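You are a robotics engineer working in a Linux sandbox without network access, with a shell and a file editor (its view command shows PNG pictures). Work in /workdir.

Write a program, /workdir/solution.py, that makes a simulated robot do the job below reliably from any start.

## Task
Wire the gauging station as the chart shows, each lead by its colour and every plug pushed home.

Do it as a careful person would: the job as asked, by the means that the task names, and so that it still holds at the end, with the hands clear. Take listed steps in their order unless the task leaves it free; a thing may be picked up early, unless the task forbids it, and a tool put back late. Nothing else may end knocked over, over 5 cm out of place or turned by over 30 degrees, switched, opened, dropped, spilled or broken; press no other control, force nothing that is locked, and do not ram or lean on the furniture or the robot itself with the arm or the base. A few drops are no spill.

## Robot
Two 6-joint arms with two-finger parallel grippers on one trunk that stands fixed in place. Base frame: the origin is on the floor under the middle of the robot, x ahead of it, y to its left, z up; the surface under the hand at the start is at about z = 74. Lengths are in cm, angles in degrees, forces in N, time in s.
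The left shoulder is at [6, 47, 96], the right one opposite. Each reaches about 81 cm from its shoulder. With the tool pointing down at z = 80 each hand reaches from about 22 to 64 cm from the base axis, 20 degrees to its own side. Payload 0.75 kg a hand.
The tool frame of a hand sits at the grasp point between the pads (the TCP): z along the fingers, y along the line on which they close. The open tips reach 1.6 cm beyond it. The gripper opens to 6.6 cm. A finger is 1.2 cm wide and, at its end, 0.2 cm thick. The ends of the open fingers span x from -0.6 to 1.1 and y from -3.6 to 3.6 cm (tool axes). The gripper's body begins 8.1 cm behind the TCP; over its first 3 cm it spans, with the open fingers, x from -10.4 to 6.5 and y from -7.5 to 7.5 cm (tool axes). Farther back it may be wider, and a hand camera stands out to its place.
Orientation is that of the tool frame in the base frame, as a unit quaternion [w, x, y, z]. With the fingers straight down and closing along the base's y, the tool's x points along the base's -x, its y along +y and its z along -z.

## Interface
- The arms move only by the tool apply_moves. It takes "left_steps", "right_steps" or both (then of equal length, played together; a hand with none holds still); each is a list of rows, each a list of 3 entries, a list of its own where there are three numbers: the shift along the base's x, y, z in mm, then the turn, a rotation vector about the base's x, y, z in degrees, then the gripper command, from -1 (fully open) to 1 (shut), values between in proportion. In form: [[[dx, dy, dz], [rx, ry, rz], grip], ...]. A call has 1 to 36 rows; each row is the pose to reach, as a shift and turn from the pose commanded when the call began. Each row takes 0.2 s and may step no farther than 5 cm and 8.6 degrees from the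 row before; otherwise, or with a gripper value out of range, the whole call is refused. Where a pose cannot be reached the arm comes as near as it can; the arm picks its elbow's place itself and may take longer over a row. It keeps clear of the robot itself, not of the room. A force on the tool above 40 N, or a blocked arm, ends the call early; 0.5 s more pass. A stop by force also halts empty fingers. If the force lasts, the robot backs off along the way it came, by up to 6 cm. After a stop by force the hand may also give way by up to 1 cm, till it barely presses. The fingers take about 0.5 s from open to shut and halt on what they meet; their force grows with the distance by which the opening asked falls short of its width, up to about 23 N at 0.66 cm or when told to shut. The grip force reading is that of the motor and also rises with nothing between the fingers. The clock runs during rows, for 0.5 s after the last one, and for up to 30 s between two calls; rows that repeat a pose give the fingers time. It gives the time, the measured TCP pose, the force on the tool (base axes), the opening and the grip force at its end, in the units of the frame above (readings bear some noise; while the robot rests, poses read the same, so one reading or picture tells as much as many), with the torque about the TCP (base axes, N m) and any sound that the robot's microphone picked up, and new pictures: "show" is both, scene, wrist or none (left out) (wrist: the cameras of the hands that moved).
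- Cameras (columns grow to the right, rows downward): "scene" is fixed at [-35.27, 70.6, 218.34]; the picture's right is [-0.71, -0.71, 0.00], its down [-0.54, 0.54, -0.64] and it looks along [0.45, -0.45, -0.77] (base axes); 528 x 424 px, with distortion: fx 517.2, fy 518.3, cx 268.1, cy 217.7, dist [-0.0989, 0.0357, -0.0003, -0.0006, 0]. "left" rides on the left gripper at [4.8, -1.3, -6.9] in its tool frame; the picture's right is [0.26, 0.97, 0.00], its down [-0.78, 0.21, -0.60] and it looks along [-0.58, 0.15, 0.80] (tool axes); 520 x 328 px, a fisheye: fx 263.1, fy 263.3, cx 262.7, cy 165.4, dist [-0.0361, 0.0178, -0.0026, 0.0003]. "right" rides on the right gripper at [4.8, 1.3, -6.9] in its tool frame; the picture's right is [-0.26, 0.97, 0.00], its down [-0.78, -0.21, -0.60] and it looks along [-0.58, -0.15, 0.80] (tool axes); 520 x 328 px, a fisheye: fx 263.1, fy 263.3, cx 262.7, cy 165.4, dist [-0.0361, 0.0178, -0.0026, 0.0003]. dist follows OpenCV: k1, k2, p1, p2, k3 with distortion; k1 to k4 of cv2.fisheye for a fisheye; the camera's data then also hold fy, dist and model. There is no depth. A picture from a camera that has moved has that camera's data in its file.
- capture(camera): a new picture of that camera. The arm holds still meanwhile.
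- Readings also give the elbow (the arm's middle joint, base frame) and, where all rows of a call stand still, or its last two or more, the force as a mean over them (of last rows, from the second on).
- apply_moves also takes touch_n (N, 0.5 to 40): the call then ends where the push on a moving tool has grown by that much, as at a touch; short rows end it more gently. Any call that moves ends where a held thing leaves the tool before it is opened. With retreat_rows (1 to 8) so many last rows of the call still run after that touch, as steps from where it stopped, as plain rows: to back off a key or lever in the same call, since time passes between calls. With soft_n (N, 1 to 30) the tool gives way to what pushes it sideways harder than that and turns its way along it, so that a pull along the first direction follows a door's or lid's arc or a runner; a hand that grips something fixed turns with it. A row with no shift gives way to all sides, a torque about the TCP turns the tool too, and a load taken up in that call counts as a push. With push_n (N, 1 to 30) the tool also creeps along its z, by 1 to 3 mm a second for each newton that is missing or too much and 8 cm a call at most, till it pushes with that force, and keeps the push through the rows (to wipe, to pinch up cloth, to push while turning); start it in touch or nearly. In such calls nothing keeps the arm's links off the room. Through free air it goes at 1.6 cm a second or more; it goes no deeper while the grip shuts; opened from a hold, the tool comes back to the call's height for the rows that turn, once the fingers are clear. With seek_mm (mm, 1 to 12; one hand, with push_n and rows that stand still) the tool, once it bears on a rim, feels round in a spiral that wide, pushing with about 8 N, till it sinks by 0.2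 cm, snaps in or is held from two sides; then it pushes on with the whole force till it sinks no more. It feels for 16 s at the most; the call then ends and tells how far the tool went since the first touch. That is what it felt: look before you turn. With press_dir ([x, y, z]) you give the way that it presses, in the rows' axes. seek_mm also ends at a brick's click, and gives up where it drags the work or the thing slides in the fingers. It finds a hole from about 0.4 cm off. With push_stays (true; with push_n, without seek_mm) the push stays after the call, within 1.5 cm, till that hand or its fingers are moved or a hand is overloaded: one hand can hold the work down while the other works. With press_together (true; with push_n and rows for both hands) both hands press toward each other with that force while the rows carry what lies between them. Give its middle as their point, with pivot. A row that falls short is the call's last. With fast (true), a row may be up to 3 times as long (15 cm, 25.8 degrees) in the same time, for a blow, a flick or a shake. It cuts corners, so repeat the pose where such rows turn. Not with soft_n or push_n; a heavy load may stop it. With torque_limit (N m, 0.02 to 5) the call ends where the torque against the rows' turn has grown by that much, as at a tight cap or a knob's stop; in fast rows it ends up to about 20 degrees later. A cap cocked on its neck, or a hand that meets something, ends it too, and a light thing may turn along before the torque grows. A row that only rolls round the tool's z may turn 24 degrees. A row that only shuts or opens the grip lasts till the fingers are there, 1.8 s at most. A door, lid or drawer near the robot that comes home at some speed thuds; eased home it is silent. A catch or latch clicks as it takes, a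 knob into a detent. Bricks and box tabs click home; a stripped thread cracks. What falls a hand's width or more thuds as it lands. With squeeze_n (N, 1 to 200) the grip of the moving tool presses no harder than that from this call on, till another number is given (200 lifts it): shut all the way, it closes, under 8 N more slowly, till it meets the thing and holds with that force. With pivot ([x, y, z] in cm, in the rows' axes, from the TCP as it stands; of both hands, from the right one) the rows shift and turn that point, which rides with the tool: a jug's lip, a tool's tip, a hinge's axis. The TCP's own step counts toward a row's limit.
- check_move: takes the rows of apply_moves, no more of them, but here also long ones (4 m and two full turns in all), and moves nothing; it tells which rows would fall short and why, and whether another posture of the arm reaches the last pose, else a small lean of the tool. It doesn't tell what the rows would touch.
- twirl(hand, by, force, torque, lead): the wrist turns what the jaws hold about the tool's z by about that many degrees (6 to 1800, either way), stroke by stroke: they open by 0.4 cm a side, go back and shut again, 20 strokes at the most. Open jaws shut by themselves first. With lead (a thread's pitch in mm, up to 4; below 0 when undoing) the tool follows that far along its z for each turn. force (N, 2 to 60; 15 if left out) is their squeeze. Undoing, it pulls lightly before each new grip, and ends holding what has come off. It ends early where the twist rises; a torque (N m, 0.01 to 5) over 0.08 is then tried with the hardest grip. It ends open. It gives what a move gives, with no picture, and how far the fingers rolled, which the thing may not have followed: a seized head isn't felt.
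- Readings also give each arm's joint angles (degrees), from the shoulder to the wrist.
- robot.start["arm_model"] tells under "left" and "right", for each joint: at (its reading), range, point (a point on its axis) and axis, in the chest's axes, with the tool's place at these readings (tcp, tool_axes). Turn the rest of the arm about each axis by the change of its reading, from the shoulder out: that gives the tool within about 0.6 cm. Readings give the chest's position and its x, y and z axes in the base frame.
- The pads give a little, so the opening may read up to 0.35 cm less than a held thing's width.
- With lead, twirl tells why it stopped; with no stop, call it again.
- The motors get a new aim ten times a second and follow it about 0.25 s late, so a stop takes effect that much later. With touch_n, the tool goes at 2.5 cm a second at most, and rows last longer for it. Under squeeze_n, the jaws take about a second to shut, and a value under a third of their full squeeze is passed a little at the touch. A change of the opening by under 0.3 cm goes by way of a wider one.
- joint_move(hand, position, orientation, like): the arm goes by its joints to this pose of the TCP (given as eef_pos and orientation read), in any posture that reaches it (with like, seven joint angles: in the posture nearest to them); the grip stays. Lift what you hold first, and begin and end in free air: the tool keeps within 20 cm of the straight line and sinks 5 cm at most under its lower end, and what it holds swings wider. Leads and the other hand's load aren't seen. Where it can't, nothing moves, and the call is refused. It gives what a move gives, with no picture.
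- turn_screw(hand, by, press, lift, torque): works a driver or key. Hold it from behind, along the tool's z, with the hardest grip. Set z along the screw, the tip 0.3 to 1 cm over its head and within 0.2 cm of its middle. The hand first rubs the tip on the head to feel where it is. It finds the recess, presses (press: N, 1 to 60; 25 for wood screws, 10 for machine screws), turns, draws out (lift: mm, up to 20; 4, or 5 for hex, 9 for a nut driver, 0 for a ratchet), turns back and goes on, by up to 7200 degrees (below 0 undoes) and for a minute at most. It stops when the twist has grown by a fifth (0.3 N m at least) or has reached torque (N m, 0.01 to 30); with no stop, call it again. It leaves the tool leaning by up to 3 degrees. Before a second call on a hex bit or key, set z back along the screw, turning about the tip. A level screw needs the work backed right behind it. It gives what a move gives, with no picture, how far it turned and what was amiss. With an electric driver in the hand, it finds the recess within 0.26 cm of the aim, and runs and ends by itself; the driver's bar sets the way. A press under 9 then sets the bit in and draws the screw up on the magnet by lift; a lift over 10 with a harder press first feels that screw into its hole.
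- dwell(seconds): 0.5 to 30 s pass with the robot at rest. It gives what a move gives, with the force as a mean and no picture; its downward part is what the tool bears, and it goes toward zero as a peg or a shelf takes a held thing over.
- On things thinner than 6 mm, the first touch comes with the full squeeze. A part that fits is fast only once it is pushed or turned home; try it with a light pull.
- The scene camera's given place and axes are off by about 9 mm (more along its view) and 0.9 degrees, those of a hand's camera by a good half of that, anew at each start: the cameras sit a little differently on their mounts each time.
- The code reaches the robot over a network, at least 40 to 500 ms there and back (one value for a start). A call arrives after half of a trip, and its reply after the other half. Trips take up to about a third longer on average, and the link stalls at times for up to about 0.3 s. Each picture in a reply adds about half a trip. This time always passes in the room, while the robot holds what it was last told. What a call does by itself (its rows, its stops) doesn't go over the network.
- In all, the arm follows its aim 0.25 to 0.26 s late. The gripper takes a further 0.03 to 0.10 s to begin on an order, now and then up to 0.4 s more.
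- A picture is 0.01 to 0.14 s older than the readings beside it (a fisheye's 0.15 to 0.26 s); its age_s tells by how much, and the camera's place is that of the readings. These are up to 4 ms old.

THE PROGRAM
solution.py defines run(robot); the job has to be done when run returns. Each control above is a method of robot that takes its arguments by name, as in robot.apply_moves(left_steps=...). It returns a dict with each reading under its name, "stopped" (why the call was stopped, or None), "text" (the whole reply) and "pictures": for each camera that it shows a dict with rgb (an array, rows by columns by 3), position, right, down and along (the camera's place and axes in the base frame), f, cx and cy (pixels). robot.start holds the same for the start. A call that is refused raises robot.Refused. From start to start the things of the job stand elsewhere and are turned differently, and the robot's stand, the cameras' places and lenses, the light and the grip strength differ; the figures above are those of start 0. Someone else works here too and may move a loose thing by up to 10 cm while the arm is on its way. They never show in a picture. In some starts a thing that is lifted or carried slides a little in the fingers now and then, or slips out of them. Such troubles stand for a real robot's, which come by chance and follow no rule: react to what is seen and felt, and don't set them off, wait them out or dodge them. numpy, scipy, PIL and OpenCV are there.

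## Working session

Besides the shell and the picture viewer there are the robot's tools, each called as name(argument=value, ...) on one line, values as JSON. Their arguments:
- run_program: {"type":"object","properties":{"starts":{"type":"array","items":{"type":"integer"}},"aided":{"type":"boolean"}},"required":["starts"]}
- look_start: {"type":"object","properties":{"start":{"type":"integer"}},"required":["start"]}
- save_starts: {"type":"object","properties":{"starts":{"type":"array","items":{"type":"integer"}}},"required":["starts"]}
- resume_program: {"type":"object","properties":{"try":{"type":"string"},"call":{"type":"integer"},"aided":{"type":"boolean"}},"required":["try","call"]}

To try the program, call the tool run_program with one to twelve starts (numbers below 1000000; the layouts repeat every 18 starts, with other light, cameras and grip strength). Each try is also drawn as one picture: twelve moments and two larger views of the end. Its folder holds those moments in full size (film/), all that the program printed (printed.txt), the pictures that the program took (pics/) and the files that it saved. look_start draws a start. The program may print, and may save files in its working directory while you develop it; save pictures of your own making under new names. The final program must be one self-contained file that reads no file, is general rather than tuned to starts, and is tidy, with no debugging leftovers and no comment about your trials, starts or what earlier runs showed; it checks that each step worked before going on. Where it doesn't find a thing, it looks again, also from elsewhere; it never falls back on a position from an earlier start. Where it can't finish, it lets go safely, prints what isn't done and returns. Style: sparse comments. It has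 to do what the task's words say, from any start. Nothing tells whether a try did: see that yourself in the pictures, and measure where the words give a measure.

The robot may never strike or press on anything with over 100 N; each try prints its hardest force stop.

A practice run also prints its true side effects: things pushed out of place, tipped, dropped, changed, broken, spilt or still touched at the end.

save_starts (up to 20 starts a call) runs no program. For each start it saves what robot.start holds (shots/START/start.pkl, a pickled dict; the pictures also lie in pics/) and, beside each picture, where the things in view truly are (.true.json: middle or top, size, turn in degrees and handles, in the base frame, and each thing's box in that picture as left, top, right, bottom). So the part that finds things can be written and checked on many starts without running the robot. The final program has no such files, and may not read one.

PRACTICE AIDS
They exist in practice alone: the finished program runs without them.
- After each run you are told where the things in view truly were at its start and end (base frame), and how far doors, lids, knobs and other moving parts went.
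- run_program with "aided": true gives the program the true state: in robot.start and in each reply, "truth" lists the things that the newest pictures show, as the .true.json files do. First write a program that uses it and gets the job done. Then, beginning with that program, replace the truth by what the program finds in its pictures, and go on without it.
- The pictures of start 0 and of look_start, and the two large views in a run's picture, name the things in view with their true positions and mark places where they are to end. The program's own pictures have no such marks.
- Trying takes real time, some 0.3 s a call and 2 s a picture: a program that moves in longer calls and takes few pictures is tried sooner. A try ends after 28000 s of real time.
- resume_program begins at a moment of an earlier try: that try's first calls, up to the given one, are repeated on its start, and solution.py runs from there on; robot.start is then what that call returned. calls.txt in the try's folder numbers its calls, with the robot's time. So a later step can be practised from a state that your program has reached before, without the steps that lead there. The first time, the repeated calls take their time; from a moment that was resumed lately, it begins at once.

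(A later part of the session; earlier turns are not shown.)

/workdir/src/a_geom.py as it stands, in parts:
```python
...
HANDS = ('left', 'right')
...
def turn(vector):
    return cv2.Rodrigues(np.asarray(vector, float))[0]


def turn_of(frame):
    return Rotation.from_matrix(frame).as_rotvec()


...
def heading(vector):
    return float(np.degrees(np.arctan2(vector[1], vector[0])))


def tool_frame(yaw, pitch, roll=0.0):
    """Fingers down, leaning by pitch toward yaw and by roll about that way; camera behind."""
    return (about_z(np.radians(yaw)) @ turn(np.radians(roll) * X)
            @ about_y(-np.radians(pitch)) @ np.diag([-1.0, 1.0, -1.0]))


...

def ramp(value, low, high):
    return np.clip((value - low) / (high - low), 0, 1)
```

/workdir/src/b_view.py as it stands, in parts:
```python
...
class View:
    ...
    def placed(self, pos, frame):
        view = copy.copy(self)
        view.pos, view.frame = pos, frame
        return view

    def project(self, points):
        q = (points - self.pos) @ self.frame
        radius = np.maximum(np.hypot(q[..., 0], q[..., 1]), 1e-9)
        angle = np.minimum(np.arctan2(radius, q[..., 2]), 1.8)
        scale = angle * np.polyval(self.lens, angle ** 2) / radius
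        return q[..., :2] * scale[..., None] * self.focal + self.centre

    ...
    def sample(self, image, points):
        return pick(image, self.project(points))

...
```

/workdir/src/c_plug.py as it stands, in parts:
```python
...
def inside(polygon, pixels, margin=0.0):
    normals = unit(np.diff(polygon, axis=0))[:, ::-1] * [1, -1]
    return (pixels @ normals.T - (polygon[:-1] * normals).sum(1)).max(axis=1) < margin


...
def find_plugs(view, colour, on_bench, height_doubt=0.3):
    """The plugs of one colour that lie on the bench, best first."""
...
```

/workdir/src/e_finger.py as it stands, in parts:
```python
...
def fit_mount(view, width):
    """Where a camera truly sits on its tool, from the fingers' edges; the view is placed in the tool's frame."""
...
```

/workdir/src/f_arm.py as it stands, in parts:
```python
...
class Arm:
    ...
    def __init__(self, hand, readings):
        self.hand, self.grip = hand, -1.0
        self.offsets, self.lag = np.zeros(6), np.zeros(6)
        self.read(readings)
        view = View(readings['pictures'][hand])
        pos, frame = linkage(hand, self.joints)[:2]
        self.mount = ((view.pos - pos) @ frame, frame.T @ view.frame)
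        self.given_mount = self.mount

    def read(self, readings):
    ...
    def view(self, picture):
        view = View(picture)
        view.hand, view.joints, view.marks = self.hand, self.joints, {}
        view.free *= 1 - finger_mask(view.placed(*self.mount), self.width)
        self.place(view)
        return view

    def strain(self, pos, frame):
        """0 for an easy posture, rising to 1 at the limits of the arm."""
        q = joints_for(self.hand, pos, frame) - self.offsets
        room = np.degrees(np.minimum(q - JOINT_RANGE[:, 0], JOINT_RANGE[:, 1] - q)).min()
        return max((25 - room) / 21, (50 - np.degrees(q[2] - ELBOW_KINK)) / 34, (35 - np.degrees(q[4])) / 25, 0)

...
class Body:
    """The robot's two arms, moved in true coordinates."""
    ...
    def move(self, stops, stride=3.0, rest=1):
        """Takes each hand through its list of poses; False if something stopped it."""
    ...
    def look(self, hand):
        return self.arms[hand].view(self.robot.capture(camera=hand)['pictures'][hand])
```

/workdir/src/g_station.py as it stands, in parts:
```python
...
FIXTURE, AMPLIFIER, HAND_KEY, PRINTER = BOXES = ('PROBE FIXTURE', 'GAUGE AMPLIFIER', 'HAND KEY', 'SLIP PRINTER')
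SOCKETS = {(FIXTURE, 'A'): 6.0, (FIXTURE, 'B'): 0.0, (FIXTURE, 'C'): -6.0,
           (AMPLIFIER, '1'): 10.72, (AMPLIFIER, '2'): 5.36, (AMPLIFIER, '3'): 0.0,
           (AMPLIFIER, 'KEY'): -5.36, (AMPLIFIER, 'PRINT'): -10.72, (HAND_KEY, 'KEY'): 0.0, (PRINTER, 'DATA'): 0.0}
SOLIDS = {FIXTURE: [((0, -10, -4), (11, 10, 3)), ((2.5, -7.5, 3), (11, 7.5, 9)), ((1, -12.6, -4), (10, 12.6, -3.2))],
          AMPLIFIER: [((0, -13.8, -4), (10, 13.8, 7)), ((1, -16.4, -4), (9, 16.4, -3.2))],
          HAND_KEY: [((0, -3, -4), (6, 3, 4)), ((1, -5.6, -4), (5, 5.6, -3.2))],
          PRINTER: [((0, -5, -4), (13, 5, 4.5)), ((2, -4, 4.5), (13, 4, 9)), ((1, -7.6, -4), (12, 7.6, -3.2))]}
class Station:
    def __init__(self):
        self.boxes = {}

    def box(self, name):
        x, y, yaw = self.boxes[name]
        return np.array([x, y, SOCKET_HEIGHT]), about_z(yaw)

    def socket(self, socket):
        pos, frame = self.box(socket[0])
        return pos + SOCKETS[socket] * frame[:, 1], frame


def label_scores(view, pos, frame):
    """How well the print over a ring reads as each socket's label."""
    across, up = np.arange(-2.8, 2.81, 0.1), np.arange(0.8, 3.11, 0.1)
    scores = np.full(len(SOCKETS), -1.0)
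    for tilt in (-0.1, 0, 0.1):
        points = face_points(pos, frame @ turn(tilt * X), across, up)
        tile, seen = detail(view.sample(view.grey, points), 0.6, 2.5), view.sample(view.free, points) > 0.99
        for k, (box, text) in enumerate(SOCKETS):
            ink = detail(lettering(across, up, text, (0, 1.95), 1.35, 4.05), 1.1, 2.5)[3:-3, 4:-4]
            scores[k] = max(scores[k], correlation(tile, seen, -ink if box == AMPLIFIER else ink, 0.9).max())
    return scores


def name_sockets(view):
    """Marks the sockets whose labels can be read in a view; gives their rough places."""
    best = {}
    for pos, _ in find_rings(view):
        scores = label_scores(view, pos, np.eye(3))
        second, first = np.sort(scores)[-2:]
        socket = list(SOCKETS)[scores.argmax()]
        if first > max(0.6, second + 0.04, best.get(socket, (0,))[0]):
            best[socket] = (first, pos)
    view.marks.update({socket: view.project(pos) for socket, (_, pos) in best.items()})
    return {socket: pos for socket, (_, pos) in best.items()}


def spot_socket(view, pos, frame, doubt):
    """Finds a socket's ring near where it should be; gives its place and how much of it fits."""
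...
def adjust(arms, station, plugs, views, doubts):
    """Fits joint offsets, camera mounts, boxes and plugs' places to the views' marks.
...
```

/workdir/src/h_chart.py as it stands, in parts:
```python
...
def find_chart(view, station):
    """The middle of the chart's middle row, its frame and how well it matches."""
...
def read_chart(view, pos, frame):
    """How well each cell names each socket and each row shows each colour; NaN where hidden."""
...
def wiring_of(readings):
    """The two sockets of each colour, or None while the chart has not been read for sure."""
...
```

View /workdir/v/a.png

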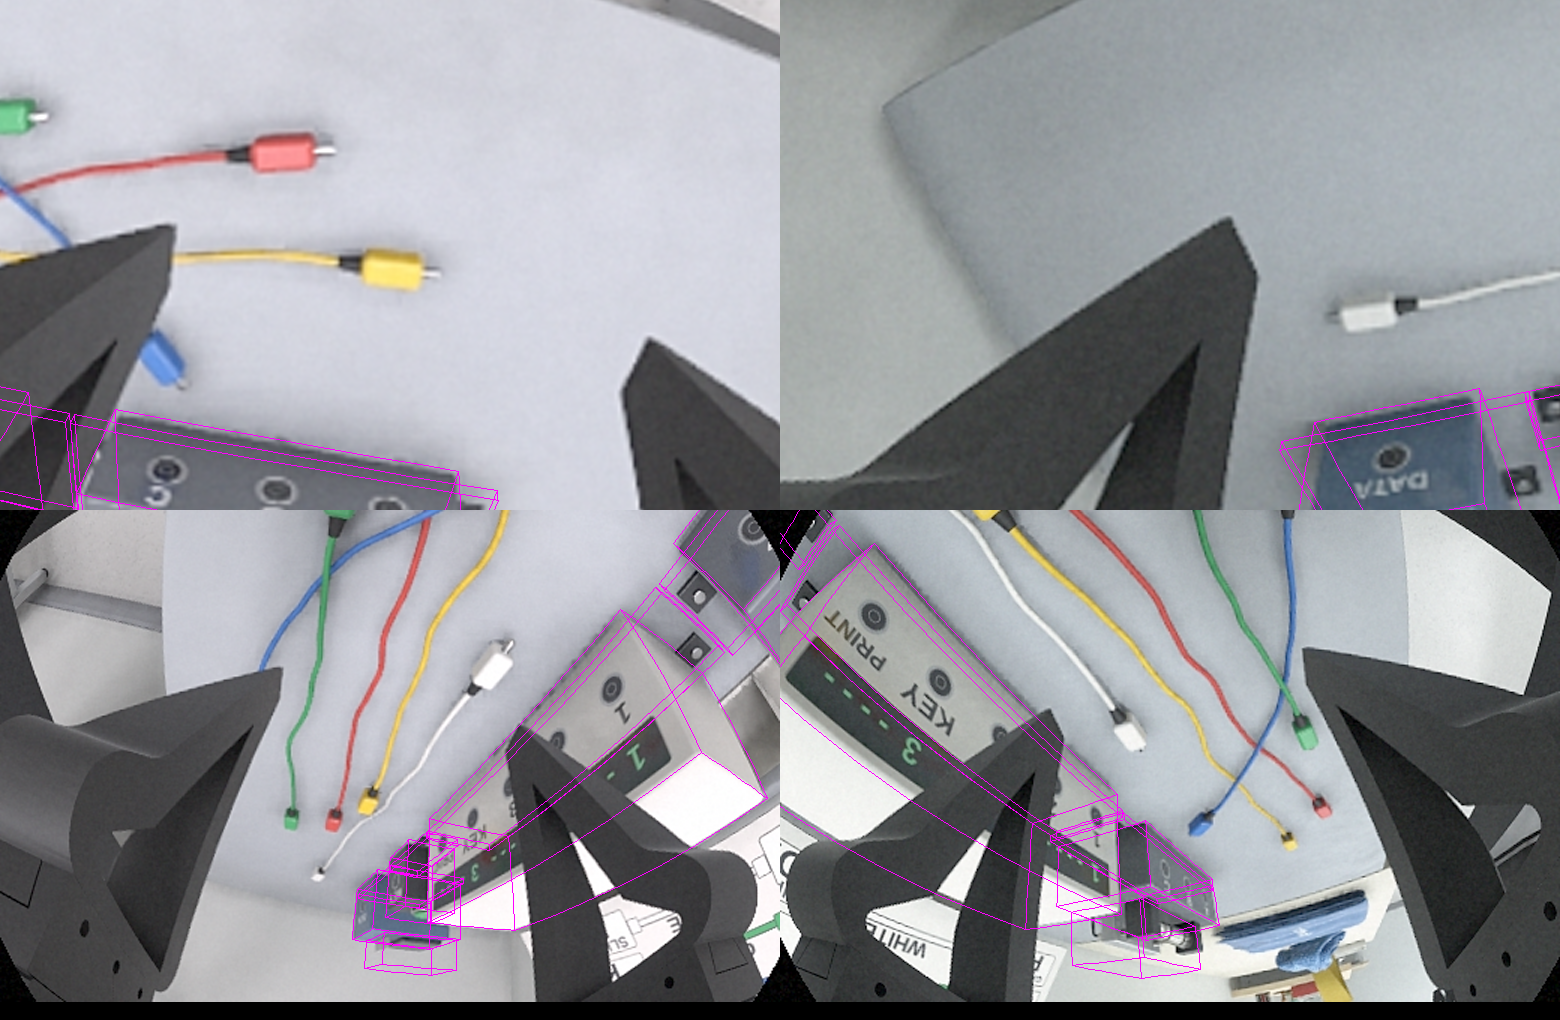

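```bash
cd /workdir; python3 - <<'E'
s=open('src/f_arm.py').read()
s=s.replace('''        self.mount = ((view.pos - pos) @ frame, frame.T @ view.frame)
        self.given_mount = self.mount
''','''        self.given_mount = self.measured_mount = self.mount = ((view.pos - pos) @ frame, frame.T @ view.frame)
        self.mount_fits = []
''')
s=s.replace('''        view.hand, view.joints, view.marks = self.hand, self.joints, {}
''','''        view.hand, view.joints, view.marks = self.hand, self.joints, {}
        if len(self.mount_fits) < 5 and self.width > 6:
            self.measure_mount(view)
''')
s=s.replace('''    def strain(self''','''    def measure_mount(self, view):
        pos, frame, score = fit_mount(view.placed(*self.given_mount), self.width)
        if score > 0.75:
            self.mount_fits.append(np.r_[pos, turn_of(frame @ self.given_mount[1].T)])
            fit = np.median(self.mount_fits, axis=0)
            self.measured_mount = self.mount = (fit[:3], turn(fit[3:]) @ self.given_mount[1])

    def strain(self''')
open('src/f_arm.py','w').write(s)
s=open('src/g_station.py').read()
s=s.replace('''        return pos + SOCKETS[socket] * frame[:, 1], frame
''','''        return pos + SOCKETS[socket] * frame[:, 1], frame

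    def in_front(self, distance, y, z, yaw, pitch):
        """A tool's pose so far in front of the row of boxes."""
        pos, frame = self.box(AMPLIFIER)
        x = pos[0] - (distance + (y - pos[1]) * frame[1, 0]) / frame[0, 0]
        return np.array([x, y, z]), tool_frame(heading(frame[:, 0]) + yaw, pitch)

    def clearance(self, points):
        """How far the points are from the nearest box; below 0 inside."""
        least = np.full(points.shape[:-1], np.inf)
        for name, solids in SOLIDS.items():
            pos, frame = self.box(name)
            local = (points - pos) @ frame
            for low, high in solids:
                least = np.minimum(least, box_distance(local, low, high))
        return least

    def on_bench(self, points):
        pos, frame = self.box(AMPLIFIER)
        depth = (points - pos) @ frame[:, 0]
        free, close = depth < -1, np.abs(depth - 2) < 3
        free[close] = self.clearance(points[close] + 0.5 * Z) > 0.4
        return free
''')
s=s.replace("first > max(0.6, second + 0.04,","first > max(0.6, second + 0.06,")
open('src/g_station.py','w').write(s)
s=open('src/a_geom.py').read()
s=s.replace('''def ramp(''','''def box_distance(points, low, high):
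    beyond = np.maximum(points - high, low - points)
    return np.linalg.norm(np.maximum(beyond, 0), axis=-1) + np.minimum(beyond.max(axis=-1), 0)


def ramp(''')
open('src/a_geom.py','w').write(s)
E
cat > src/i_survey.py <<'E'
# The survey: boxes, chart, and the arms' own errors

class Unfinished(Exception):
    pass


def look_from(body, left, right):
    body.move({'left': [left], 'right': [right]}, rest=2)
    return [body.look(hand) for hand in HANDS]


def find_station(body):
    """Finds the four boxes by their sockets' labels; gives the station and the views taken."""
    views, guesses = [], {name: [] for name in BOXES}
    stands = [(35, 24, -10), (35, 2, -34), (36, 36, -22), (36, 13, -46), (28, 20, -16), (28, 0, -38)]
    for count, (x, *ys) in enumerate(stands):
        for view in look_from(body, *[(np.array([x, y, 89.0]), tool_frame(0, 45)) for y in ys]):
            views.append(view)
            for socket, pos in name_sockets(view).items():
                guesses[socket[0]].append(pos - SOCKETS[socket] * Y)
        if count and all(guesses.values()) and all(sum(len(v.marks) for v in views if v.hand == h) > 4 for h in HANDS):
            station = Station({name: np.append(np.median(guesses[name], axis=0)[:2], 0) for name in BOXES})
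            adjust(body.arms, station, [], views, (60, 30, 15, 8, 4, 2, 2))
            return station, views
    raise Unfinished('the boxes were not found')


def mark_sockets(view, station, doubt):
    for socket in SOCKETS:
        view.marks.pop(socket, None)
        pos, frame = station.socket(socket)
        if np.linalg.norm(pos - view.pos) < 42 and view.sample(view.free, pos[None])[0] > 0.99:
            found, score = spot_socket(view, pos, frame, doubt)
            if score > 0.85:
                view.marks[socket] = view.project(found)


def mark_plugs(views, station):
    """Marks the plugs that show in two or more views."""
    sightings = {}
    for view in views:
        for plug in itertools.chain(*(find_plugs(view, c, station.on_bench, 1.0) for c in COLOURS)):
            if plug.score > 0.75:
                same = [p for p in sightings if p.colour == plug.colour and np.linalg.norm(p.pos - plug.pos) < 3]
                sightings.setdefault(same[0] if same else plug, []).append((view, view.project(plug.pos)))
    plugs = [plug for plug, seen in sightings.items() if len(seen) > 1]
    for plug in plugs:
        for view, pixel in sightings[plug]:
            view.marks[plug] = pixel
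    return plugs


def calibrate(body, station, views):
    """Adds views from both sides and fits the arms and the station to all of them."""
    for yaw, *ys in ((55, 11, -36), (-55, 26, -14)):
        for view in look_from(body, *[station.in_front(16, y, 88, yaw, 25) for y in ys]):
            name_sockets(view)
            views.append(view)
    adjust(body.arms, station, [], views, (30, 15, 8, 4, 2))
    for view in views:
        mark_sockets(view, station, 1.0)
    adjust(body.arms, station, [], views, (8, 4, 2))
    plugs = mark_plugs(views, station)
    adjust(body.arms, station, plugs, views, (15, 8, 4, 2, 2))


def read_wiring(body, station, views):
    readings = []

    def read(view):
        pos, frame, match = find_chart(view, station)
        if match > 0.5:
            readings.append(read_chart(view, pos, frame))

    for view in views:
        read(view)
    for distance, left, right, pitch in ((20, 8, -22, 54), (16, 20, -10, 58), (26, 2, -32, 52), (16, 12, -26, 44)):
        poses = [station.in_front(distance, y, 106, -0.9 * (y - station.box(AMPLIFIER)[0][1]), pitch)
                 for y in (left, right)]
        for view in look_from(body, *poses):
            read(view)
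        wiring = wiring_of(readings)
        if wiring:
            return wiring
    raise Unfinished('the chart could not be read')


E
python3 - <<'E'
s=open('/workdir/src/g_station.py').read()
s=s.replace('''    def __init__(self):
        self.boxes = {}''','''    def __init__(self, boxes):
        self.boxes = boxes''')
open('/workdir/src/g_station.py','w').write(s)
E
cat > build.py <<'E'
import sys, glob
parts=[open(f).read().rstrip('\n')+'\n' for f in sorted(glob.glob('/workdir/src/*.py'))]+[open(f).read() for f in sys.argv[1:]]
open('/workdir/solution.py','w').write('\n\n'.join(parts))
compile(open('/workdir/solution.py').read(),'solution.py','exec')
E
cat > dev/hook0.py <<'E'
import pickle, time, traceback
np.set_printoptions(precision=2, suppress=True, linewidth=200)
LOG = []
class Spy:
    def __init__(s, robot): s.r, s.start, s.Refused = robot, robot.start, robot.Refused; s.n = 0
    def __getattr__(s, name):
        def call(**kw):
            r = getattr(s.r, name)(**kw); s.n += 1
            LOG.append((name, kw, r)); s.last = r
            if r.get('stopped'): print('   STOP', s.n, r['stopped'][:150])
            return r
        return call
def run_survey(robot):
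    body = Body(robot)
    first = [body.arms[h].view(robot.start['pictures'][h]) for h in HANDS]
    station, views = find_station(body)
    front = list(views); views += first
    calibrate(body, station, views)
    wiring = read_wiring(body, station, front[:4])
    print({c: [s[1] for s in w] for c, w in wiring.items()}, [len(v.marks) for v in views])
    print([np.r_[b[:2], np.degrees(b[2])] for b in station.boxes.values()], *[np.degrees(a.offsets) for a in body.arms.values()])
    look_from(body, station.in_front(21, 16, 108, 0, 3), station.in_front(21, -26, 108, 0, 3))
    pickle.dump((station.boxes, {h: (a.offsets, a.mount) for h, a in body.arms.items()}), open('cal.pkl', 'wb'))
def run(robot):
    try: run_survey(Spy(robot))
    except Exception: print(traceback.format_exc()[-900:])
    pickle.dump((robot.start, LOG), open('log.pkl', 'wb'))
E
python3 build.py dev/hook0.py
```

```text
(no output)
```

run_program(starts=[12], aided=true)

```text
start 12: the program ran to its end; ended at 58 s after 22 calls; force stops 0; side effects: none; picture: runs/010_start12/film.png
truly, at the start (base frame, cm): red lead middle [48.7, -5.8, 74.3]; red plug middle [49.2, 16.6, 74.7], turned -77.0 degrees; red plug middle [48.2, -28.3, 74.7], turned 53.0 degrees; yellow lead middle [41.6, 9.1, 74.3]; yellow plug middle [37.3, 31.2, 74.7], turned -125.0 degrees; yellow plug middle [45.9, -13.0, 74.7], turned 72.0 degrees; blue lead middle [29.3, -1.6, 74.3]; blue plug middle [29.0, 14.9, 74.7], turned 104.0 degrees; blue plug middle [29.6, -18.0, 74.7], turned -71.0 degrees; green lead middle [33.3, -21.3, 74.3]; green plug middle [34.5, -4.8, 74.7], turned 100.0 degrees; green plug middle [32.1, -37.7, 74.7], turned -65.0 degrees; white lead middle [39.3, -10.2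, 74.3]; white plug middle [38.0, 10.2, 74.7], turned -106.0 degrees; white plug middle [39.0, -30.7, 74.7], turned 76.0 degrees; wiring chart middle [76.8, -0.8, 92.3], turned -100.0 degrees
truly, at the end (base frame, cm): red lead middle [48.7, -5.8, 74.3]; red plug middle [49.2, 16.6, 74.7], turned -77.0 degrees; red plug middle [48.2, -28.3, 74.7], turned 53.0 degrees; yellow lead middle [41.6, 9.1, 74.3]; yellow plug middle [37.3, 31.2, 74.7], turned -125.0 degrees; yellow plug middle [45.9, -13.0, 74.7], turned 72.0 degrees; blue lead middle [29.3, -1.6, 74.3]; blue plug middle [29.0, 14.9, 74.7], turned 104.0 degrees; blue plug middle [29.6, -18.0, 74.7], turned -71.0 degrees; green lead middle [33.3, -21.3, 74.3]; green plug middle [34.5, -4.8, 74.7], turned 100.0 degrees; green plug middle [32.1, -37.7, 74.7], turned -65.0 degrees; white lead middle [39.3, -10.2, 74.3]; white plug middle [38.0, 10.2, 74.7], turned -106.0 degrees; white plug middle [39.0, -30.7, 74.7], turned 76.0 degrees
{'red': ['A', '2'], 'yellow': ['B', '3'], 'blue': ['C', '1'], 'green': ['KEY', 'KEY'], 'white': ['PRINT', 'DATA']} [6, 9, 9, 5, 8, 6, 3, 6, 5, 6]
[array([51.81, 22.3 , -0.37]), array([51.59, -7.1 , -0.34]), array([ 51.48, -29.46,  -0.37]), array([ 51.45, -42.35,  -0.37])] [-0.82  0.29 -0.04  2.46 -0.72 -3.17] [-0.84  0.2  -0.29  2.29  0.48  2.81]
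```

run_program(starts=[1,2,3,5,6,7,9,10,11,13,15,16], aided=true)

```text
start 1: the program ran to its end; ended at 61 s after 22 calls; force stops 0; side effects: none; picture: runs/011_start1/film.png
truly, at the start (base frame, cm): red lead middle [47.6, -5.8, 74.3]; red plug middle [48.6, 16.6, 74.7], turned -84.0 degrees; red plug middle [46.7, -28.3, 74.7], turned 89.0 degrees; yellow lead middle [43.6, 8.0, 74.3]; yellow plug middle [41.6, 30.4, 74.7], turned -94.0 degrees; yellow plug middle [44.6, -14.5, 74.7], turned 88.0 degrees; blue lead middle [36.0, -5.4, 74.5]; blue plug middle [31.5, 10.4, 74.7], turned -9.0 degrees; blue plug middle [39.9, -21.5, 74.8], turned -80.0 degrees; green lead middle [36.8, -16.1, 74.3]; green plug middle [36.4, 0.2, 74.7], turned 115.0 degrees; green plug middle [35.7, -32.5, 74.7], turned 68.0 degrees; white lead middle [42.5, -18.7, 74.3]; white plug middle [47.1, 1.3, 74.7], turned -145.0 degrees; white plug middle [38.2, -38.7, 74.7], turned 67.0 degrees
truly, at the end (base frame, cm): red lead middle [47.6, -5.8, 74.3]; red plug middle [48.6, 16.6, 74.7], turned -84.0 degrees; red plug middle [46.7, -28.3, 74.7], turned 89.0 degrees; yellow lead middle [43.6, 8.0, 74.3]; yellow plug middle [41.6, 30.4, 74.7], turned -94.0 degrees; yellow plug middle [44.6, -14.5, 74.7], turned 88.0 degrees; blue lead middle [36.0, -5.4, 74.5]; blue plug middle [31.5, 10.4, 74.7], turned -9.0 degrees; blue plug middle [39.9, -21.5, 74.8], turned -80.0 degrees; green lead middle [36.8, -16.1, 74.3]; green plug middle [36.4, 0.2, 74.7], turned 115.0 degrees; green plug middle [35.7, -32.5, 74.7], turned 68.0 degrees; white lead middle [42.5, -18.7, 74.3]; white plug middle [47.1, 1.3, 74.7], turned -145.0 degrees; white plug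 middle [38.2, -38.7, 74.7], turned 67.0 degrees
{'red': ['A', '2'], 'yellow': ['B', '3'], 'blue': ['C', '1'], 'green': ['KEY', 'KEY'], 'white': ['PRINT', 'DATA']} [6, 10, 10, 6, 9, 7, 2, 6, 8, 6]
[array([51.18, 22.81,  0.31]), array([51.32, -6.58,  0.34]), array([ 51.51, -28.95,   0.31]), array([ 51.63, -41.85,   0.31])] [-0.24  0.35 -0.24  1.9   1.77 -0.98] [ 0.97  0.41 -0.21 -1.03 -0.51  1.49]

start 2: the program ran to its end; ended at 61 s after 21 calls; force stops 0; side effects: none; picture: runs/011_start2/film.png
truly, at the start (base frame, cm): red lead middle [41.2, -6.0, 74.3]; red plug middle [39.3, 16.3, 74.7], turned 138.0 degrees; red plug middle [43.1, -28.4, 74.8], turned -85.0 degrees; yellow lead middle [48.0, 1.0, 74.3]; yellow plug middle [48.8, 23.5, 74.7], turned -145.0 degrees; yellow plug middle [47.1, -21.4, 74.7], turned 49.0 degrees; blue lead middle [31.0, 8.9, 74.3]; blue plug middle [30.4, 25.4, 74.7], turned 104.0 degrees; blue plug middle [31.5, -7.6, 74.7], turned -70.0 degrees; green lead middle [36.0, -26.0, 74.3]; green plug middle [35.2, -9.6, 74.7], turned 107.0 degrees; green plug middle [36.8, -42.5, 74.7], turned -58.0 degrees; white lead middle [43.7, -18.1, 74.3]; white plug middle [47.0, 2.1, 74.7], turned -138.0 degrees; white plug middle [40.3, -38.3, 74.7], turned 80.0 degrees
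truly, at the end (base frame, cm): red lead middle [41.2, -6.0, 74.3]; red plug middle [39.3, 16.3, 74.7], turned 138.0 degrees; red plug middle [43.1, -28.4, 74.8], turned -85.0 degrees; yellow lead middle [48.0, 1.0, 74.3]; yellow plug middle [48.8, 23.5, 74.7], turned -145.0 degrees; yellow plug middle [47.1, -21.4, 74.7], turned 49.0 degrees; blue lead middle [31.0, 8.9, 74.3]; blue plug middle [30.4, 25.4, 74.7], turned 104.0 degrees; blue plug middle [31.5, -7.6, 74.7], turned -70.0 degrees; green lead middle [36.0, -26.0, 74.3]; green plug middle [35.2, -9.6, 74.7], turned 107.0 degrees; green plug middle [36.8, -42.5, 74.7], turned -58.0 degrees; white lead middle [43.7, -18.1, 74.3]; white plug middle [47.0, 2.1, 74.7], turned -138.0 degrees; white plug middle [40.3, -38.3, 74.7], turned 80.0 degrees
{'red': ['A', '2'], 'yellow': ['B', '3'], 'blue': ['C', '1'], 'green': ['KEY', 'KEY'], 'white': ['PRINT', 'DATA']} [6, 9, 11, 4, 8, 8, 5, 6, 7, 4]
[array([51.16, 22.43, -0.27]), array([51.  , -6.95, -0.26]), array([ 50.97, -29.34,  -0.27]), array([ 50.98, -42.29,  -0.27])] [-0.31  0.09  0.17  0.99  1.07  1.15] [-0.47 -0.11  0.15  1.73  1.32  3.61]

start 3: the program ran to its end; ended at 20 s after 11 calls; force stops 0; side effects: none; picture: runs/011_start3/film.png
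truly, at the start (base frame, cm): red lead middle [45.0, 2.7, 74.3]; red plug middle [45.9, 25.2, 74.7], turned -78.0 degrees; red plug middle [44.2, -19.7, 74.7], turned 53.0 degrees; yellow lead middle [52.1, 4.2, 74.3]; yellow plug middle [53.0, 26.7, 74.7], turned -146.0 degrees; yellow plug middle [51.2, -18.2, 74.7], turned 48.0 degrees; blue lead middle [34.2, -4.1, 74.3]; blue plug middle [34.9, 12.3, 74.7], turned 100.0 degrees; blue plug middle [33.5, -20.6, 74.7], turned -74.0 degrees; green lead middle [37.4, -20.6, 74.3]; green plug middle [39.8, -4.3, 74.7], turned 96.0 degrees; green plug middle [35.1, -36.9, 74.7], turned -69.0 degrees; white lead middle [48.8, -24.5, 74.3]; white plug middle [45.5, -4.3, 74.7], turned -158.0 degrees; white plug middle [52.0, -44.7, 74.7], turned 52.0 degrees
truly, at the end (base frame, cm): red lead middle [45.0, 2.7, 74.3]; red plug middle [45.9, 25.2, 74.7], turned -78.0 degrees; red plug middle [44.2, -19.7, 74.7], turned 53.0 degrees; yellow lead middle [52.1, 4.2, 74.3]; yellow plug middle [53.0, 26.7, 74.7], turned -146.0 degrees; yellow plug middle [51.2, -18.2, 74.7], turned 48.0 degrees; blue lead middle [34.2, -4.1, 74.3]; blue plug middle [34.9, 12.3, 74.7], turned 100.0 degrees; blue plug middle [33.5, -20.6, 74.7], turned -74.0 degrees; green lead middle [37.4, -20.6, 74.3]; green plug middle [39.8, -4.3, 74.7], turned 96.0 degrees; green plug middle [35.1, -36.9, 74.7], turned -69.0 degrees; white lead middle [48.8, -24.5, 74.3]; white plug middle [45.5, -4.3, 74.7], turned -158.0 degrees; white plug middle [52.0, -44.7, 74.7], turned 52.0 degrees; folded blue work shirt middle [52.0, 71.3, 76.9], turned -89.0 degrees

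  File "solution.py", line 879, in look_from
    body.move({'left': [left], 'right': [right]}, rest=2)
    ~~~~~~~~~^^^^^^^^^^^^^^^^^^^^^^^^^^^^^^^^^^^^^^^^^^^^
  File "solution.py", line 575, in move
    self.reply = self.robot.apply_moves(**{
                 ~~~~~~~~~~~~~~~~~~~~~~^^^^
        hand + '_steps': self.arms[hand].rows([route[min(k, len(route) - 1)] for k in part])
        ^^^^^^^^^^^^^^^^^^^^^^^^^^^^^^^^^^^^^^^^^^^^^^^^^^^^^^^^^^^^^^^^^^^^^^^^^^^^^^^^^^^^
        for hand, route in routes.items()})
        ^^^^^^^^^^^^^^^^^^^^^^^^^^^^^^^^^^^
  File "solution.py", line 966, in call
    r = getattr(s.r, name)(**kw); s.n += 1
           ~~~~~~~~~~~~^^
Refused: row 15 steps farther than a row can; nothing moved

start 5: the program ran to its end; ended at 52 s after 21 calls; force stops 0; side effects: none; picture: runs/011_start5/film.png
truly, at the start (base frame, cm): red lead middle [36.5, -7.3, 74.3]; red plug middle [32.1, 14.8, 74.7], turned -66.0 degrees; red plug middle [40.9, -29.3, 74.7], turned 121.0 degrees; yellow lead middle [41.7, 3.0, 74.3]; yellow plug middle [41.5, 25.4, 74.7], turned -143.0 degrees; yellow plug middle [42.0, -19.5, 74.7], turned 51.0 degrees; blue lead middle [23.4, -0.3, 74.3]; blue plug middle [24.6, 16.1, 74.7], turned 98.0 degrees; blue plug middle [22.2, -16.8, 74.7], turned -76.0 degrees; green lead middle [31.8, -9.6, 74.3]; green plug middle [30.2, 6.9, 74.7], turned 110.0 degrees; green plug middle [33.4, -25.9, 74.7], turned -55.0 degrees; white lead middle [39.7, -15.8, 74.3]; white plug middle [36.1, 4.4, 74.7], turned -122.0 degrees; white plug middle [43.2, -35.9, 74.7], turned 81.0 degrees
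truly, at the end (base frame, cm): red lead middle [36.5, -7.3, 74.3]; red plug middle [32.1, 14.8, 74.7], turned -66.0 degrees; red plug middle [40.9, -29.3, 74.7], turned 121.0 degrees; yellow lead middle [41.7, 3.0, 74.3]; yellow plug middle [41.5, 25.4, 74.7], turned -143.0 degrees; yellow plug middle [42.0, -19.5, 74.7], turned 51.0 degrees; blue lead middle [23.4, -0.3, 74.3]; blue plug middle [24.6, 16.1, 74.7], turned 98.0 degrees; blue plug middle [22.2, -16.8, 74.7], turned -76.0 degrees; green lead middle [31.8, -9.6, 74.3]; green plug middle [30.2, 6.9, 74.7], turned 110.0 degrees; green plug middle [33.4, -25.9, 74.7], turned -55.0 degrees; white lead middle [39.7, -15.8, 74.3]; white plug middle [36.1, 4.4, 74.7], turned -122.0 degrees; white plug middle [43.2, -35.9, 74.7], turned 81.0 degrees
{'red': ['A', '2'], 'yellow': ['B', '3'], 'blue': ['C', '1'], 'green': ['KEY', 'KEY'], 'white': ['PRINT', 'DATA']} [3, 9, 8, 3, 8, 7, 4, 6, 6, 5]
[array([46.04, 22.63,  0.4 ]), array([46.24, -6.75,  0.45]), array([ 46.4 , -29.13,   0.4 ]), array([ 46.5 , -42.05,   0.4 ])] [ 1.19 -0.5   0.46 -2.81  1.62  4.43] [-0.46 -0.02  0.09  2.33  0.08 -2.54]

start 6: the program ran to its end; ended at 53 s after 21 calls; force stops 0; side effects: none; picture: runs/011_start6/film.png
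truly, at the start (base frame, cm): red lead middle [32.8, -8.8, 74.3]; red plug middle [37.9, 12.9, 74.7], turned 27.0 degrees; red plug middle [28.4, -30.6, 74.7], turned -31.0 degrees; yellow lead middle [42.7, 7.4, 74.3]; yellow plug middle [39.7, 29.6, 74.7], turned 133.0 degrees; yellow plug middle [45.9, -14.9, 74.7], turned -61.0 degrees; blue lead middle [33.4, -3.9, 74.5]; blue plug middle [33.6, 12.5, 74.7], turned -71.0 degrees; blue plug middle [35.8, -20.2, 74.7], turned -66.0 degrees; green lead middle [39.4, -24.1, 74.3]; green plug middle [35.7, -8.0, 74.7], turned -123.0 degrees; green plug middle [44.5, -39.7, 74.7], turned 101.0 degrees; white lead middle [40.7, -6.3, 74.3]; white plug middle [43.9, 13.9, 74.7], turned -122.0 degrees; white plug middle [38.4, -26.7, 74.7], turned 20.0 degrees
truly, at the end (base frame, cm): red lead middle [32.8, -8.8, 74.3]; red plug middle [37.9, 12.9, 74.7], turned 27.0 degrees; red plug middle [28.4, -30.6, 74.7], turned -31.0 degrees; yellow lead middle [42.7, 7.4, 74.3]; yellow plug middle [39.7, 29.6, 74.7], turned 133.0 degrees; yellow plug middle [45.9, -14.9, 74.7], turned -61.0 degrees; blue lead middle [33.4, -3.9, 74.5]; blue plug middle [33.6, 12.5, 74.7], turned -71.0 degrees; blue plug middle [35.8, -20.2, 74.7], turned -66.0 degrees; green lead middle [39.4, -24.1, 74.3]; green plug middle [35.7, -8.0, 74.7], turned -123.0 degrees; green plug middle [44.5, -39.7, 74.7], turned 101.0 degrees; white lead middle [40.7, -6.3, 74.3]; white plug middle [43.9, 13.9, 74.7], turned -122.0 degrees; white plug middle [38.4, -26.7, 74.7], turned 20.0 degrees
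{'red': ['A', '2'], 'yellow': ['B', '3'], 'blue': ['C', '1'], 'green': ['KEY', 'KEY'], 'white': ['PRINT', 'DATA']} [5, 8, 10, 6, 6, 8, 4, 6, 7, 7]
[array([51.26, 22.04, -0.34]), array([51.08, -7.34, -0.27]), array([ 50.98, -29.7 ,  -0.34]), array([ 50.87, -42.58,  -0.34])] [ 0.47  0.13 -0.05 -1.83  1.05  2.38] [ 0.85  0.4  -0.37 -2.36  1.59 -0.87]

start 7: the program ran to its end; ended at 19 s after 11 calls; force stops 0; side effects: none; picture: runs/011_start7/film.png
truly, at the start (base frame, cm): red lead middle [35.8, -2.6, 74.3]; red plug middle [33.4, 19.7, 74.7], turned -84.0 degrees; red plug middle [38.5, -24.9, 74.7], turned -68.0 degrees; yellow lead middle [45.4, -13.2, 74.3]; yellow plug middle [45.6, 9.3, 74.7], turned -144.0 degrees; yellow plug middle [45.2, -35.6, 74.7], turned 49.0 degrees; blue lead middle [32.9, -3.3, 74.3]; blue plug middle [35.6, 13.0, 74.7], turned 87.0 degrees; blue plug middle [30.6, -19.6, 74.7], turned 79.0 degrees; green lead middle [36.2, -18.1, 74.5]; green plug middle [36.4, -1.7, 75.0], turned -1.0 degrees; green plug middle [37.9, -34.5, 74.7], turned 21.0 degrees; white lead middle [42.5, -19.8, 74.3]; white plug middle [43.4, 0.6, 74.7], turned -170.0 degrees; white plug middle [41.5, -40.3, 74.7], turned 40.0 degrees
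truly, at the end (base frame, cm): red lead middle [35.8, -2.6, 74.3]; red plug middle [33.4, 19.7, 74.7], turned -84.0 degrees; red plug middle [38.5, -24.9, 74.7], turned -68.0 degrees; yellow lead middle [45.4, -13.2, 74.3]; yellow plug middle [45.6, 9.3, 74.7], turned -144.0 degrees; yellow plug middle [45.2, -35.6, 74.7], turned 49.0 degrees; blue lead middle [32.9, -3.3, 74.3]; blue plug middle [35.6, 13.0, 74.7], turned 87.0 degrees; green lead middle [36.2, -18.1, 74.5]; green plug middle [36.4, -1.7, 75.0], turned -1.0 degrees; green plug middle [37.9, -34.5, 74.7], turned 21.0 degrees; white lead middle [42.5, -19.8, 74.3]; white plug middle [43.4, 0.6, 74.7], turned -170.0 degrees; white plug middle [41.5, -40.3, 74.7], turned 40.0 degrees; folded blue work shirt middle [47.0, 66.3, 76.9], turned -89.0 degrees; folded blue work shirt middle [47.7, 66.6, 74.9], turned -91.0 degrees

  File "solution.py", line 879, in look_from
    body.move({'left': [left], 'right': [right]}, rest=2)
    ~~~~~~~~~^^^^^^^^^^^^^^^^^^^^^^^^^^^^^^^^^^^^^^^^^^^^
  File "solution.py", line 575, in move
    self.reply = self.robot.apply_moves(**{
                 ~~~~~~~~~~~~~~~~~~~~~~^^^^
        hand + '_steps': self.arms[hand].rows([route[min(k, len(route) - 1)] for k in part])
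        ^^^^^^^^^^^^^^^^^^^^^^^^^^^^^^^^^^^^^^^^^^^^^^^^^^^^^^^^^^^^^^^^^^^^^^^^^^^^^^^^^^^^
        for hand, route in routes.items()})
        ^^^^^^^^^^^^^^^^^^^^^^^^^^^^^^^^^^^
  File "solution.py", line 966, in call
    r = getattr(s.r, name)(**kw); s.n += 1
           ~~~~~~~~~~~~^^
Refused: row 15 steps farther than a row can; nothing moved

start 9: the program ran to its end; ended at 63 s after 22 calls; force stops 0; side effects: none; picture: runs/011_start9/film.png
truly, at the start (base frame, cm): red lead middle [42.8, -13.2, 74.3]; red plug middle [42.3, 9.3, 74.7], turned -82.0 degrees; red plug middle [43.3, -35.6, 74.7], turned 58.0 degrees; yellow lead middle [49.6, -0.7, 74.3]; yellow plug middle [50.2, 21.8, 74.7], turned -109.0 degrees; yellow plug middle [48.4, -23.2, 74.7], turned 78.0 degrees; blue lead middle [34.0, -10.8, 74.3]; blue plug middle [35.6, 5.6, 74.7], turned 56.0 degrees; blue plug middle [32.7, -27.2, 74.7], turned -82.0 degrees; green lead middle [35.5, -17.4, 74.4]; green plug middle [33.7, -1.0, 74.8], turned 96.0 degrees; green plug middle [37.3, -33.7, 74.7], turned -30.0 degrees; white lead middle [47.3, -33.5, 74.3]; white plug middle [51.7, -13.5, 74.7], turned -115.0 degrees; white plug middle [42.9, -53.5, 74.7], turned 75.0 degrees
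truly, at the end (base frame, cm): red lead middle [42.8, -13.2, 74.3]; red plug middle [42.3, 9.3, 74.7], turned -82.0 degrees; red plug middle [43.3, -35.6, 74.7], turned 58.0 degrees; yellow lead middle [49.6, -0.7, 74.3]; yellow plug middle [50.2, 21.8, 74.7], turned -109.0 degrees; yellow plug middle [48.4, -23.2, 74.7], turned 78.0 degrees; blue lead middle [34.0, -10.8, 74.3]; blue plug middle [35.6, 5.6, 74.7], turned 56.0 degrees; blue plug middle [32.7, -27.2, 74.7], turned -82.0 degrees; green lead middle [35.5, -17.4, 74.4]; green plug middle [33.7, -1.0, 74.8], turned 96.0 degrees; green plug middle [37.3, -33.7, 74.7], turned -30.0 degrees; white lead middle [47.3, -33.5, 74.3]; white plug middle [51.7, -13.5, 74.7], turned -115.0 degrees; white plug middle [42.9, -53.5, 74.7], turned 75.0 degrees
{'red': ['A', '2'], 'yellow': ['B', '3'], 'blue': ['C', '1'], 'green': ['KEY', 'KEY'], 'white': ['PRINT', 'DATA']} [2, 10, 8, 9, 4, 3, 2, 6, 4, 5]
[array([56.54, 11.63, -0.84]), array([ 56.14, -17.71,  -0.71]), array([ 55.85, -40.03,  -0.84]), array([ 55.69, -52.84,  -0.84])] [-1.56  0.25  0.08  1.96 -2.52  0.53] [ 0.    0.35 -0.23 -1.74  1.75 -0.3 ]

start 10: the program ran to its end; ended at 53 s after 21 calls; force stops 0; side effects: none; picture: runs/011_start10/film.png
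truly, at the start (base frame, cm): red lead middle [40.1, -2.7, 74.3]; red plug middle [34.9, 19.2, 74.7], turned -71.0 degrees; red plug middle [45.1, -24.7, 74.7], turned 97.0 degrees; yellow lead middle [45.9, 9.0, 74.3]; yellow plug middle [45.8, 31.5, 74.7], turned -144.0 degrees; yellow plug middle [45.9, -13.5, 74.7], turned 50.0 degrees; blue lead middle [40.9, 8.3, 74.4]; blue plug middle [41.8, 24.8, 74.7], turned 167.0 degrees; blue plug middle [38.2, -7.9, 74.8], turned -107.0 degrees; green lead middle [34.3, -10.2, 74.3]; green plug middle [33.0, 6.3, 74.7], turned 109.0 degrees; green plug middle [35.6, -26.6, 74.7], turned -56.0 degrees; white lead middle [47.7, -25.1, 74.3]; white plug middle [49.1, -4.7, 74.7], turned -169.0 degrees; white plug middle [46.4, -45.5, 74.7], turned 40.0 degrees
truly, at the end (base frame, cm): red lead middle [40.1, -2.7, 74.3]; red plug middle [34.9, 19.2, 74.7], turned -71.0 degrees; red plug middle [45.1, -24.7, 74.7], turned 97.0 degrees; yellow lead middle [45.9, 9.0, 74.3]; yellow plug middle [45.8, 31.5, 74.7], turned -144.0 degrees; yellow plug middle [45.9, -13.5, 74.7], turned 50.0 degrees; blue lead middle [40.9, 8.3, 74.4]; blue plug middle [41.8, 24.8, 74.7], turned 167.0 degrees; blue plug middle [38.2, -7.9, 74.8], turned -107.0 degrees; green lead middle [34.3, -10.2, 74.3]; green plug middle [33.0, 6.3, 74.7], turned 109.0 degrees; green plug middle [35.6, -26.6, 74.7], turned -56.0 degrees; white lead middle [47.7, -25.1, 74.3]; white plug middle [49.1, -4.7, 74.7], turned -169.0 degrees; white plug middle [46.4, -45.5, 74.7], turned 40.0 degrees
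{'red': ['A', '2'], 'yellow': ['B', '3'], 'blue': ['C', '1'], 'green': ['KEY', 'KEY'], 'white': ['PRINT', 'DATA']} [6, 9, 10, 4, 6, 10, 5, 8, 7, 6]
[array([51.39, 22.51, -0.26]), array([51.26, -6.89, -0.22]), array([ 51.19, -29.27,  -0.26]), array([ 51.15, -42.18,  -0.26])] [-0.79  0.12  0.32  2.66  0.1  -0.6 ] [-0.64 -0.35  0.64  2.35  0.15 -1.29]

start 11: the program ran to its end; ended at 58 s after 22 calls; force stops 0; side effects: none; picture: runs/011_start11/film.png
truly, at the start (base frame, cm): red lead middle [43.4, -10.3, 74.4]; red plug middle [37.8, 11.5, 74.7], turned 96.0 degrees; red plug middle [46.3, -32.3, 74.7], turned -71.0 degrees; yellow lead middle [36.4, -3.7, 74.3]; yellow plug middle [36.3, 18.8, 74.7], turned -122.0 degrees; yellow plug middle [36.6, -26.1, 74.7], turned 73.0 degrees; blue lead middle [30.8, -7.9, 74.3]; blue plug middle [32.3, 8.5, 74.7], turned 97.0 degrees; blue plug middle [29.2, -24.3, 74.7], turned -77.0 degrees; green lead middle [40.2, -27.3, 74.3]; green plug middle [34.7, -11.7, 74.7], turned -40.0 degrees; green plug middle [45.6, -42.9, 74.7], turned 113.0 degrees; white lead middle [44.5, -20.3, 74.4]; white plug middle [47.4, -0.4, 74.7], turned 74.0 degrees; white plug middle [37.8, -39.5, 74.8], turned -110.0 degrees
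truly, at the end (base frame, cm): red lead middle [43.4, -10.3, 74.4]; red plug middle [37.8, 11.5, 74.7], turned 96.0 degrees; red plug middle [46.3, -32.3, 74.7], turned -71.0 degrees; yellow lead middle [36.4, -3.7, 74.3]; yellow plug middle [36.3, 18.8, 74.7], turned -122.0 degrees; yellow plug middle [36.6, -26.1, 74.7], turned 73.0 degrees; blue lead middle [30.8, -7.9, 74.3]; blue plug middle [32.3, 8.5, 74.7], turned 97.0 degrees; blue plug middle [29.2, -24.3, 74.7], turned -77.0 degrees; green lead middle [40.2, -27.3, 74.3]; green plug middle [34.7, -11.7, 74.7], turned -40.0 degrees; green plug middle [45.6, -42.9, 74.7], turned 113.0 degrees; white lead middle [44.5, -20.3, 74.4]; white plug middle [47.4, -0.4, 74.7], turned 74.0 degrees; white plug middle [37.8, -39.5, 74.8], turned -110.0 degrees
{'red': ['A', '2'], 'yellow': ['B', '3'], 'blue': ['C', '1'], 'green': ['KEY', 'KEY'], 'white': ['PRINT', 'DATA']} [4, 10, 10, 8, 5, 6, 2, 8, 4, 6]
[array([51.89, 17.26, -0.21]), array([ 51.78, -12.09,  -0.15]), array([ 51.69, -34.45,  -0.21]), array([ 51.64, -47.32,  -0.21])] [-0.02  0.03 -0.35 -1.05 -0.65 -0.91] [-0.01 -0.12  0.06  0.8  -1.05 -0.52]

start 13: the program ran to its end; ended at 54 s after 21 calls; force stops 0; side effects: none; picture: runs/011_start13/film.png
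truly, at the start (base frame, cm): red lead middle [43.3, 8.5, 74.3]; red plug middle [44.0, 31.0, 74.7], turned -83.0 degrees; red plug middle [42.7, -13.9, 74.7], turned 97.0 degrees; yellow lead middle [52.2, 4.7, 74.3]; yellow plug middle [51.4, 27.2, 74.7], turned -102.0 degrees; yellow plug middle [53.7, -17.7, 74.7], turned 86.0 degrees; blue lead middle [33.8, -4.2, 74.3]; blue plug middle [33.8, 12.3, 74.7], turned 103.0 degrees; blue plug middle [33.8, -20.6, 74.7], turned -72.0 degrees; green lead middle [49.5, -18.2, 74.4]; green plug middle [43.8, -2.9, 74.8], turned 118.0 degrees; green plug middle [52.2, -34.4, 74.7], turned 142.0 degrees; white lead middle [46.1, -12.5, 74.3]; white plug middle [46.1, 8.0, 74.7], turned -110.0 degrees; white plug middle [46.0, -33.0, 74.7], turned -38.0 degrees
truly, at the end (base frame, cm): red lead middle [43.3, 8.5, 74.3]; red plug middle [44.0, 31.0, 74.7], turned -83.0 degrees; red plug middle [42.7, -13.9, 74.7], turned 97.0 degrees; yellow lead middle [52.2, 4.7, 74.3]; yellow plug middle [51.4, 27.2, 74.7], turned -102.0 degrees; yellow plug middle [53.7, -17.7, 74.7], turned 86.0 degrees; blue lead middle [33.8, -4.2, 74.3]; blue plug middle [33.8, 12.3, 74.7], turned 103.0 degrees; blue plug middle [33.8, -20.6, 74.7], turned -72.0 degrees; green lead middle [49.5, -18.2, 74.4]; green plug middle [43.8, -2.9, 74.8], turned 118.0 degrees; green plug middle [52.2, -34.4, 74.7], turned 142.0 degrees; white lead middle [46.1, -12.5, 74.3]; white plug middle [46.1, 8.0, 74.7], turned -110.0 degrees; white plug middle [46.0, -33.0, 74.7], turned -38.0 degrees
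{'red': ['A', '2'], 'yellow': ['B', '3'], 'blue': ['C', '1'], 'green': ['KEY', 'KEY'], 'white': ['PRINT', 'DATA']} [7, 10, 10, 7, 5, 6, 3, 6, 6, 6]
[array([56.41, 22.62,  0.1 ]), array([56.44, -6.77,  0.16]), array([ 56.51, -29.14,   0.1 ]), array([ 56.53, -42.02,   0.1 ])] [-0.25  0.5  -0.15  2.16  1.   -2.06] [ 0.97  0.13 -0.08 -1.17 -0.91  1.61]

start 15: the program ran to its end; ended at 59 s after 21 calls; force stops 0; side effects: none; picture: runs/011_start15/film.png
truly, at the start (base frame, cm): red lead middle [40.0, -1.6, 74.3]; red plug middle [42.3, 20.6, 74.7], turned 65.0 degrees; red plug middle [37.0, -23.8, 74.7], turned -77.0 degrees; yellow lead middle [42.0, -5.7, 74.4]; yellow plug middle [35.4, 15.7, 74.8], turned 109.0 degrees; yellow plug middle [46.7, -27.7, 74.7], turned -40.0 degrees; blue lead middle [38.0, 10.2, 74.4]; blue plug middle [36.9, 26.6, 74.7], turned 6.0 degrees; blue plug middle [40.0, -6.2, 75.0], turned 6.0 degrees; green lead middle [34.8, -17.6, 74.3]; green plug middle [33.8, -1.1, 74.7], turned 112.0 degrees; green plug middle [35.8, -34.0, 74.7], turned -54.0 degrees; white lead middle [44.7, -12.5, 74.4]; white plug middle [48.4, 7.5, 74.7], turned 48.0 degrees; white plug middle [41.1, -32.5, 74.7], turned -124.0 degrees
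truly, at the end (base frame, cm): red lead middle [40.0, -1.6, 74.3]; red plug middle [42.3, 20.6, 74.7], turned 65.0 degrees; red plug middle [37.0, -23.8, 74.7], turned -77.0 degrees; yellow lead middle [42.0, -5.7, 74.4]; yellow plug middle [35.4, 15.7, 74.8], turned 109.0 degrees; yellow plug middle [46.7, -27.7, 74.7], turned -40.0 degrees; blue lead middle [38.0, 10.2, 74.4]; blue plug middle [36.9, 26.6, 74.7], turned 6.0 degrees; blue plug middle [40.0, -6.2, 75.0], turned 6.0 degrees; green lead middle [34.8, -17.6, 74.3]; green plug middle [33.8, -1.1, 74.7], turned 112.0 degrees; green plug middle [35.8, -34.0, 74.7], turned -54.0 degrees; white lead middle [44.7, -12.5, 74.4]; white plug middle [48.4, 7.5, 74.7], turned 48.0 degrees; white plug middle [41.1, -32.5, 74.7], turned -124.0 degrees
{'red': ['A', '2'], 'yellow': ['B', '3'], 'blue': ['C', '1'], 'green': ['KEY', 'KEY'], 'white': ['PRINT', 'DATA']} [5, 10, 10, 5, 8, 9, 5, 7, 6, 6]
[array([51.24, 22.28, -0.26]), array([51.09, -7.1 , -0.2 ]), array([ 51.08, -29.47,  -0.26]), array([ 51.11, -42.4 ,  -0.26])] [-0.12  0.31 -0.38  0.07  1.43 -1.58] [-0.02  0.12  0.04 -0.24  1.32  1.27]

start 16: the program ran to its end; ended at 62 s after 21 calls; force stops 0; side effects: none; picture: runs/011_start16/film.png
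truly, at the start (base frame, cm): red lead middle [48.9, -8.2, 74.3]; red plug middle [48.8, 14.3, 74.7], turned -86.0 degrees; red plug middle [48.6, -30.7, 74.7], turned 75.0 degrees; yellow lead middle [46.6, 8.4, 74.3]; yellow plug middle [46.1, 30.9, 74.7], turned -111.0 degrees; yellow plug middle [46.9, -14.0, 74.7], turned 89.0 degrees; blue lead middle [31.5, 8.5, 74.3]; blue plug middle [32.3, 24.9, 74.7], turned 100.0 degrees; blue plug middle [30.8, -8.0, 74.7], turned -74.0 degrees; green lead middle [34.4, -16.3, 74.3]; green plug middle [34.0, 0.1, 74.7], turned 106.0 degrees; green plug middle [34.8, -32.8, 74.7], turned -59.0 degrees; white lead middle [38.8, -3.2, 74.3]; white plug middle [34.4, 16.9, 74.7], turned -154.0 degrees; white plug middle [43.0, -23.2, 74.7], turned 56.0 degrees
truly, at the end (base frame, cm): red lead middle [48.9, -8.2, 74.3]; red plug middle [48.8, 14.3, 74.7], turned -86.0 degrees; red plug middle [48.6, -30.7, 74.7], turned 75.0 degrees; yellow lead middle [46.6, 8.4, 74.3]; yellow plug middle [46.1, 30.9, 74.7], turned -111.0 degrees; yellow plug middle [46.9, -14.0, 74.7], turned 89.0 degrees; blue lead middle [31.5, 8.5, 74.3]; blue plug middle [32.3, 24.9, 74.7], turned 100.0 degrees; blue plug middle [30.8, -8.0, 74.7], turned -74.0 degrees; green lead middle [34.4, -16.3, 74.3]; green plug middle [34.0, 0.1, 74.7], turned 106.0 degrees; green plug middle [34.8, -32.8, 74.7], turned -59.0 degrees; white lead middle [38.8, -3.2, 74.3]; white plug middle [34.4, 16.9, 74.7], turned -154.0 degrees; white plug middle [43.0, -23.2, 74.7], turned 56.0 degrees
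{'red': ['A', '2'], 'yellow': ['B', '3'], 'blue': ['C', '1'], 'green': ['KEY', 'KEY'], 'white': ['PRINT', 'DATA']} [7, 8, 11, 5, 10, 8, 6, 6, 7, 7]
[array([51.45, 22.24, -0.33]), array([51.27, -7.13, -0.33]), array([ 51.16, -29.5 ,  -0.33]), array([ 51.09, -42.42,  -0.33])] [-0.6  -0.07 -0.02  0.34 -0.15  1.46] [-0.64 -0.19  0.09  1.8   0.92 -0.48]
```

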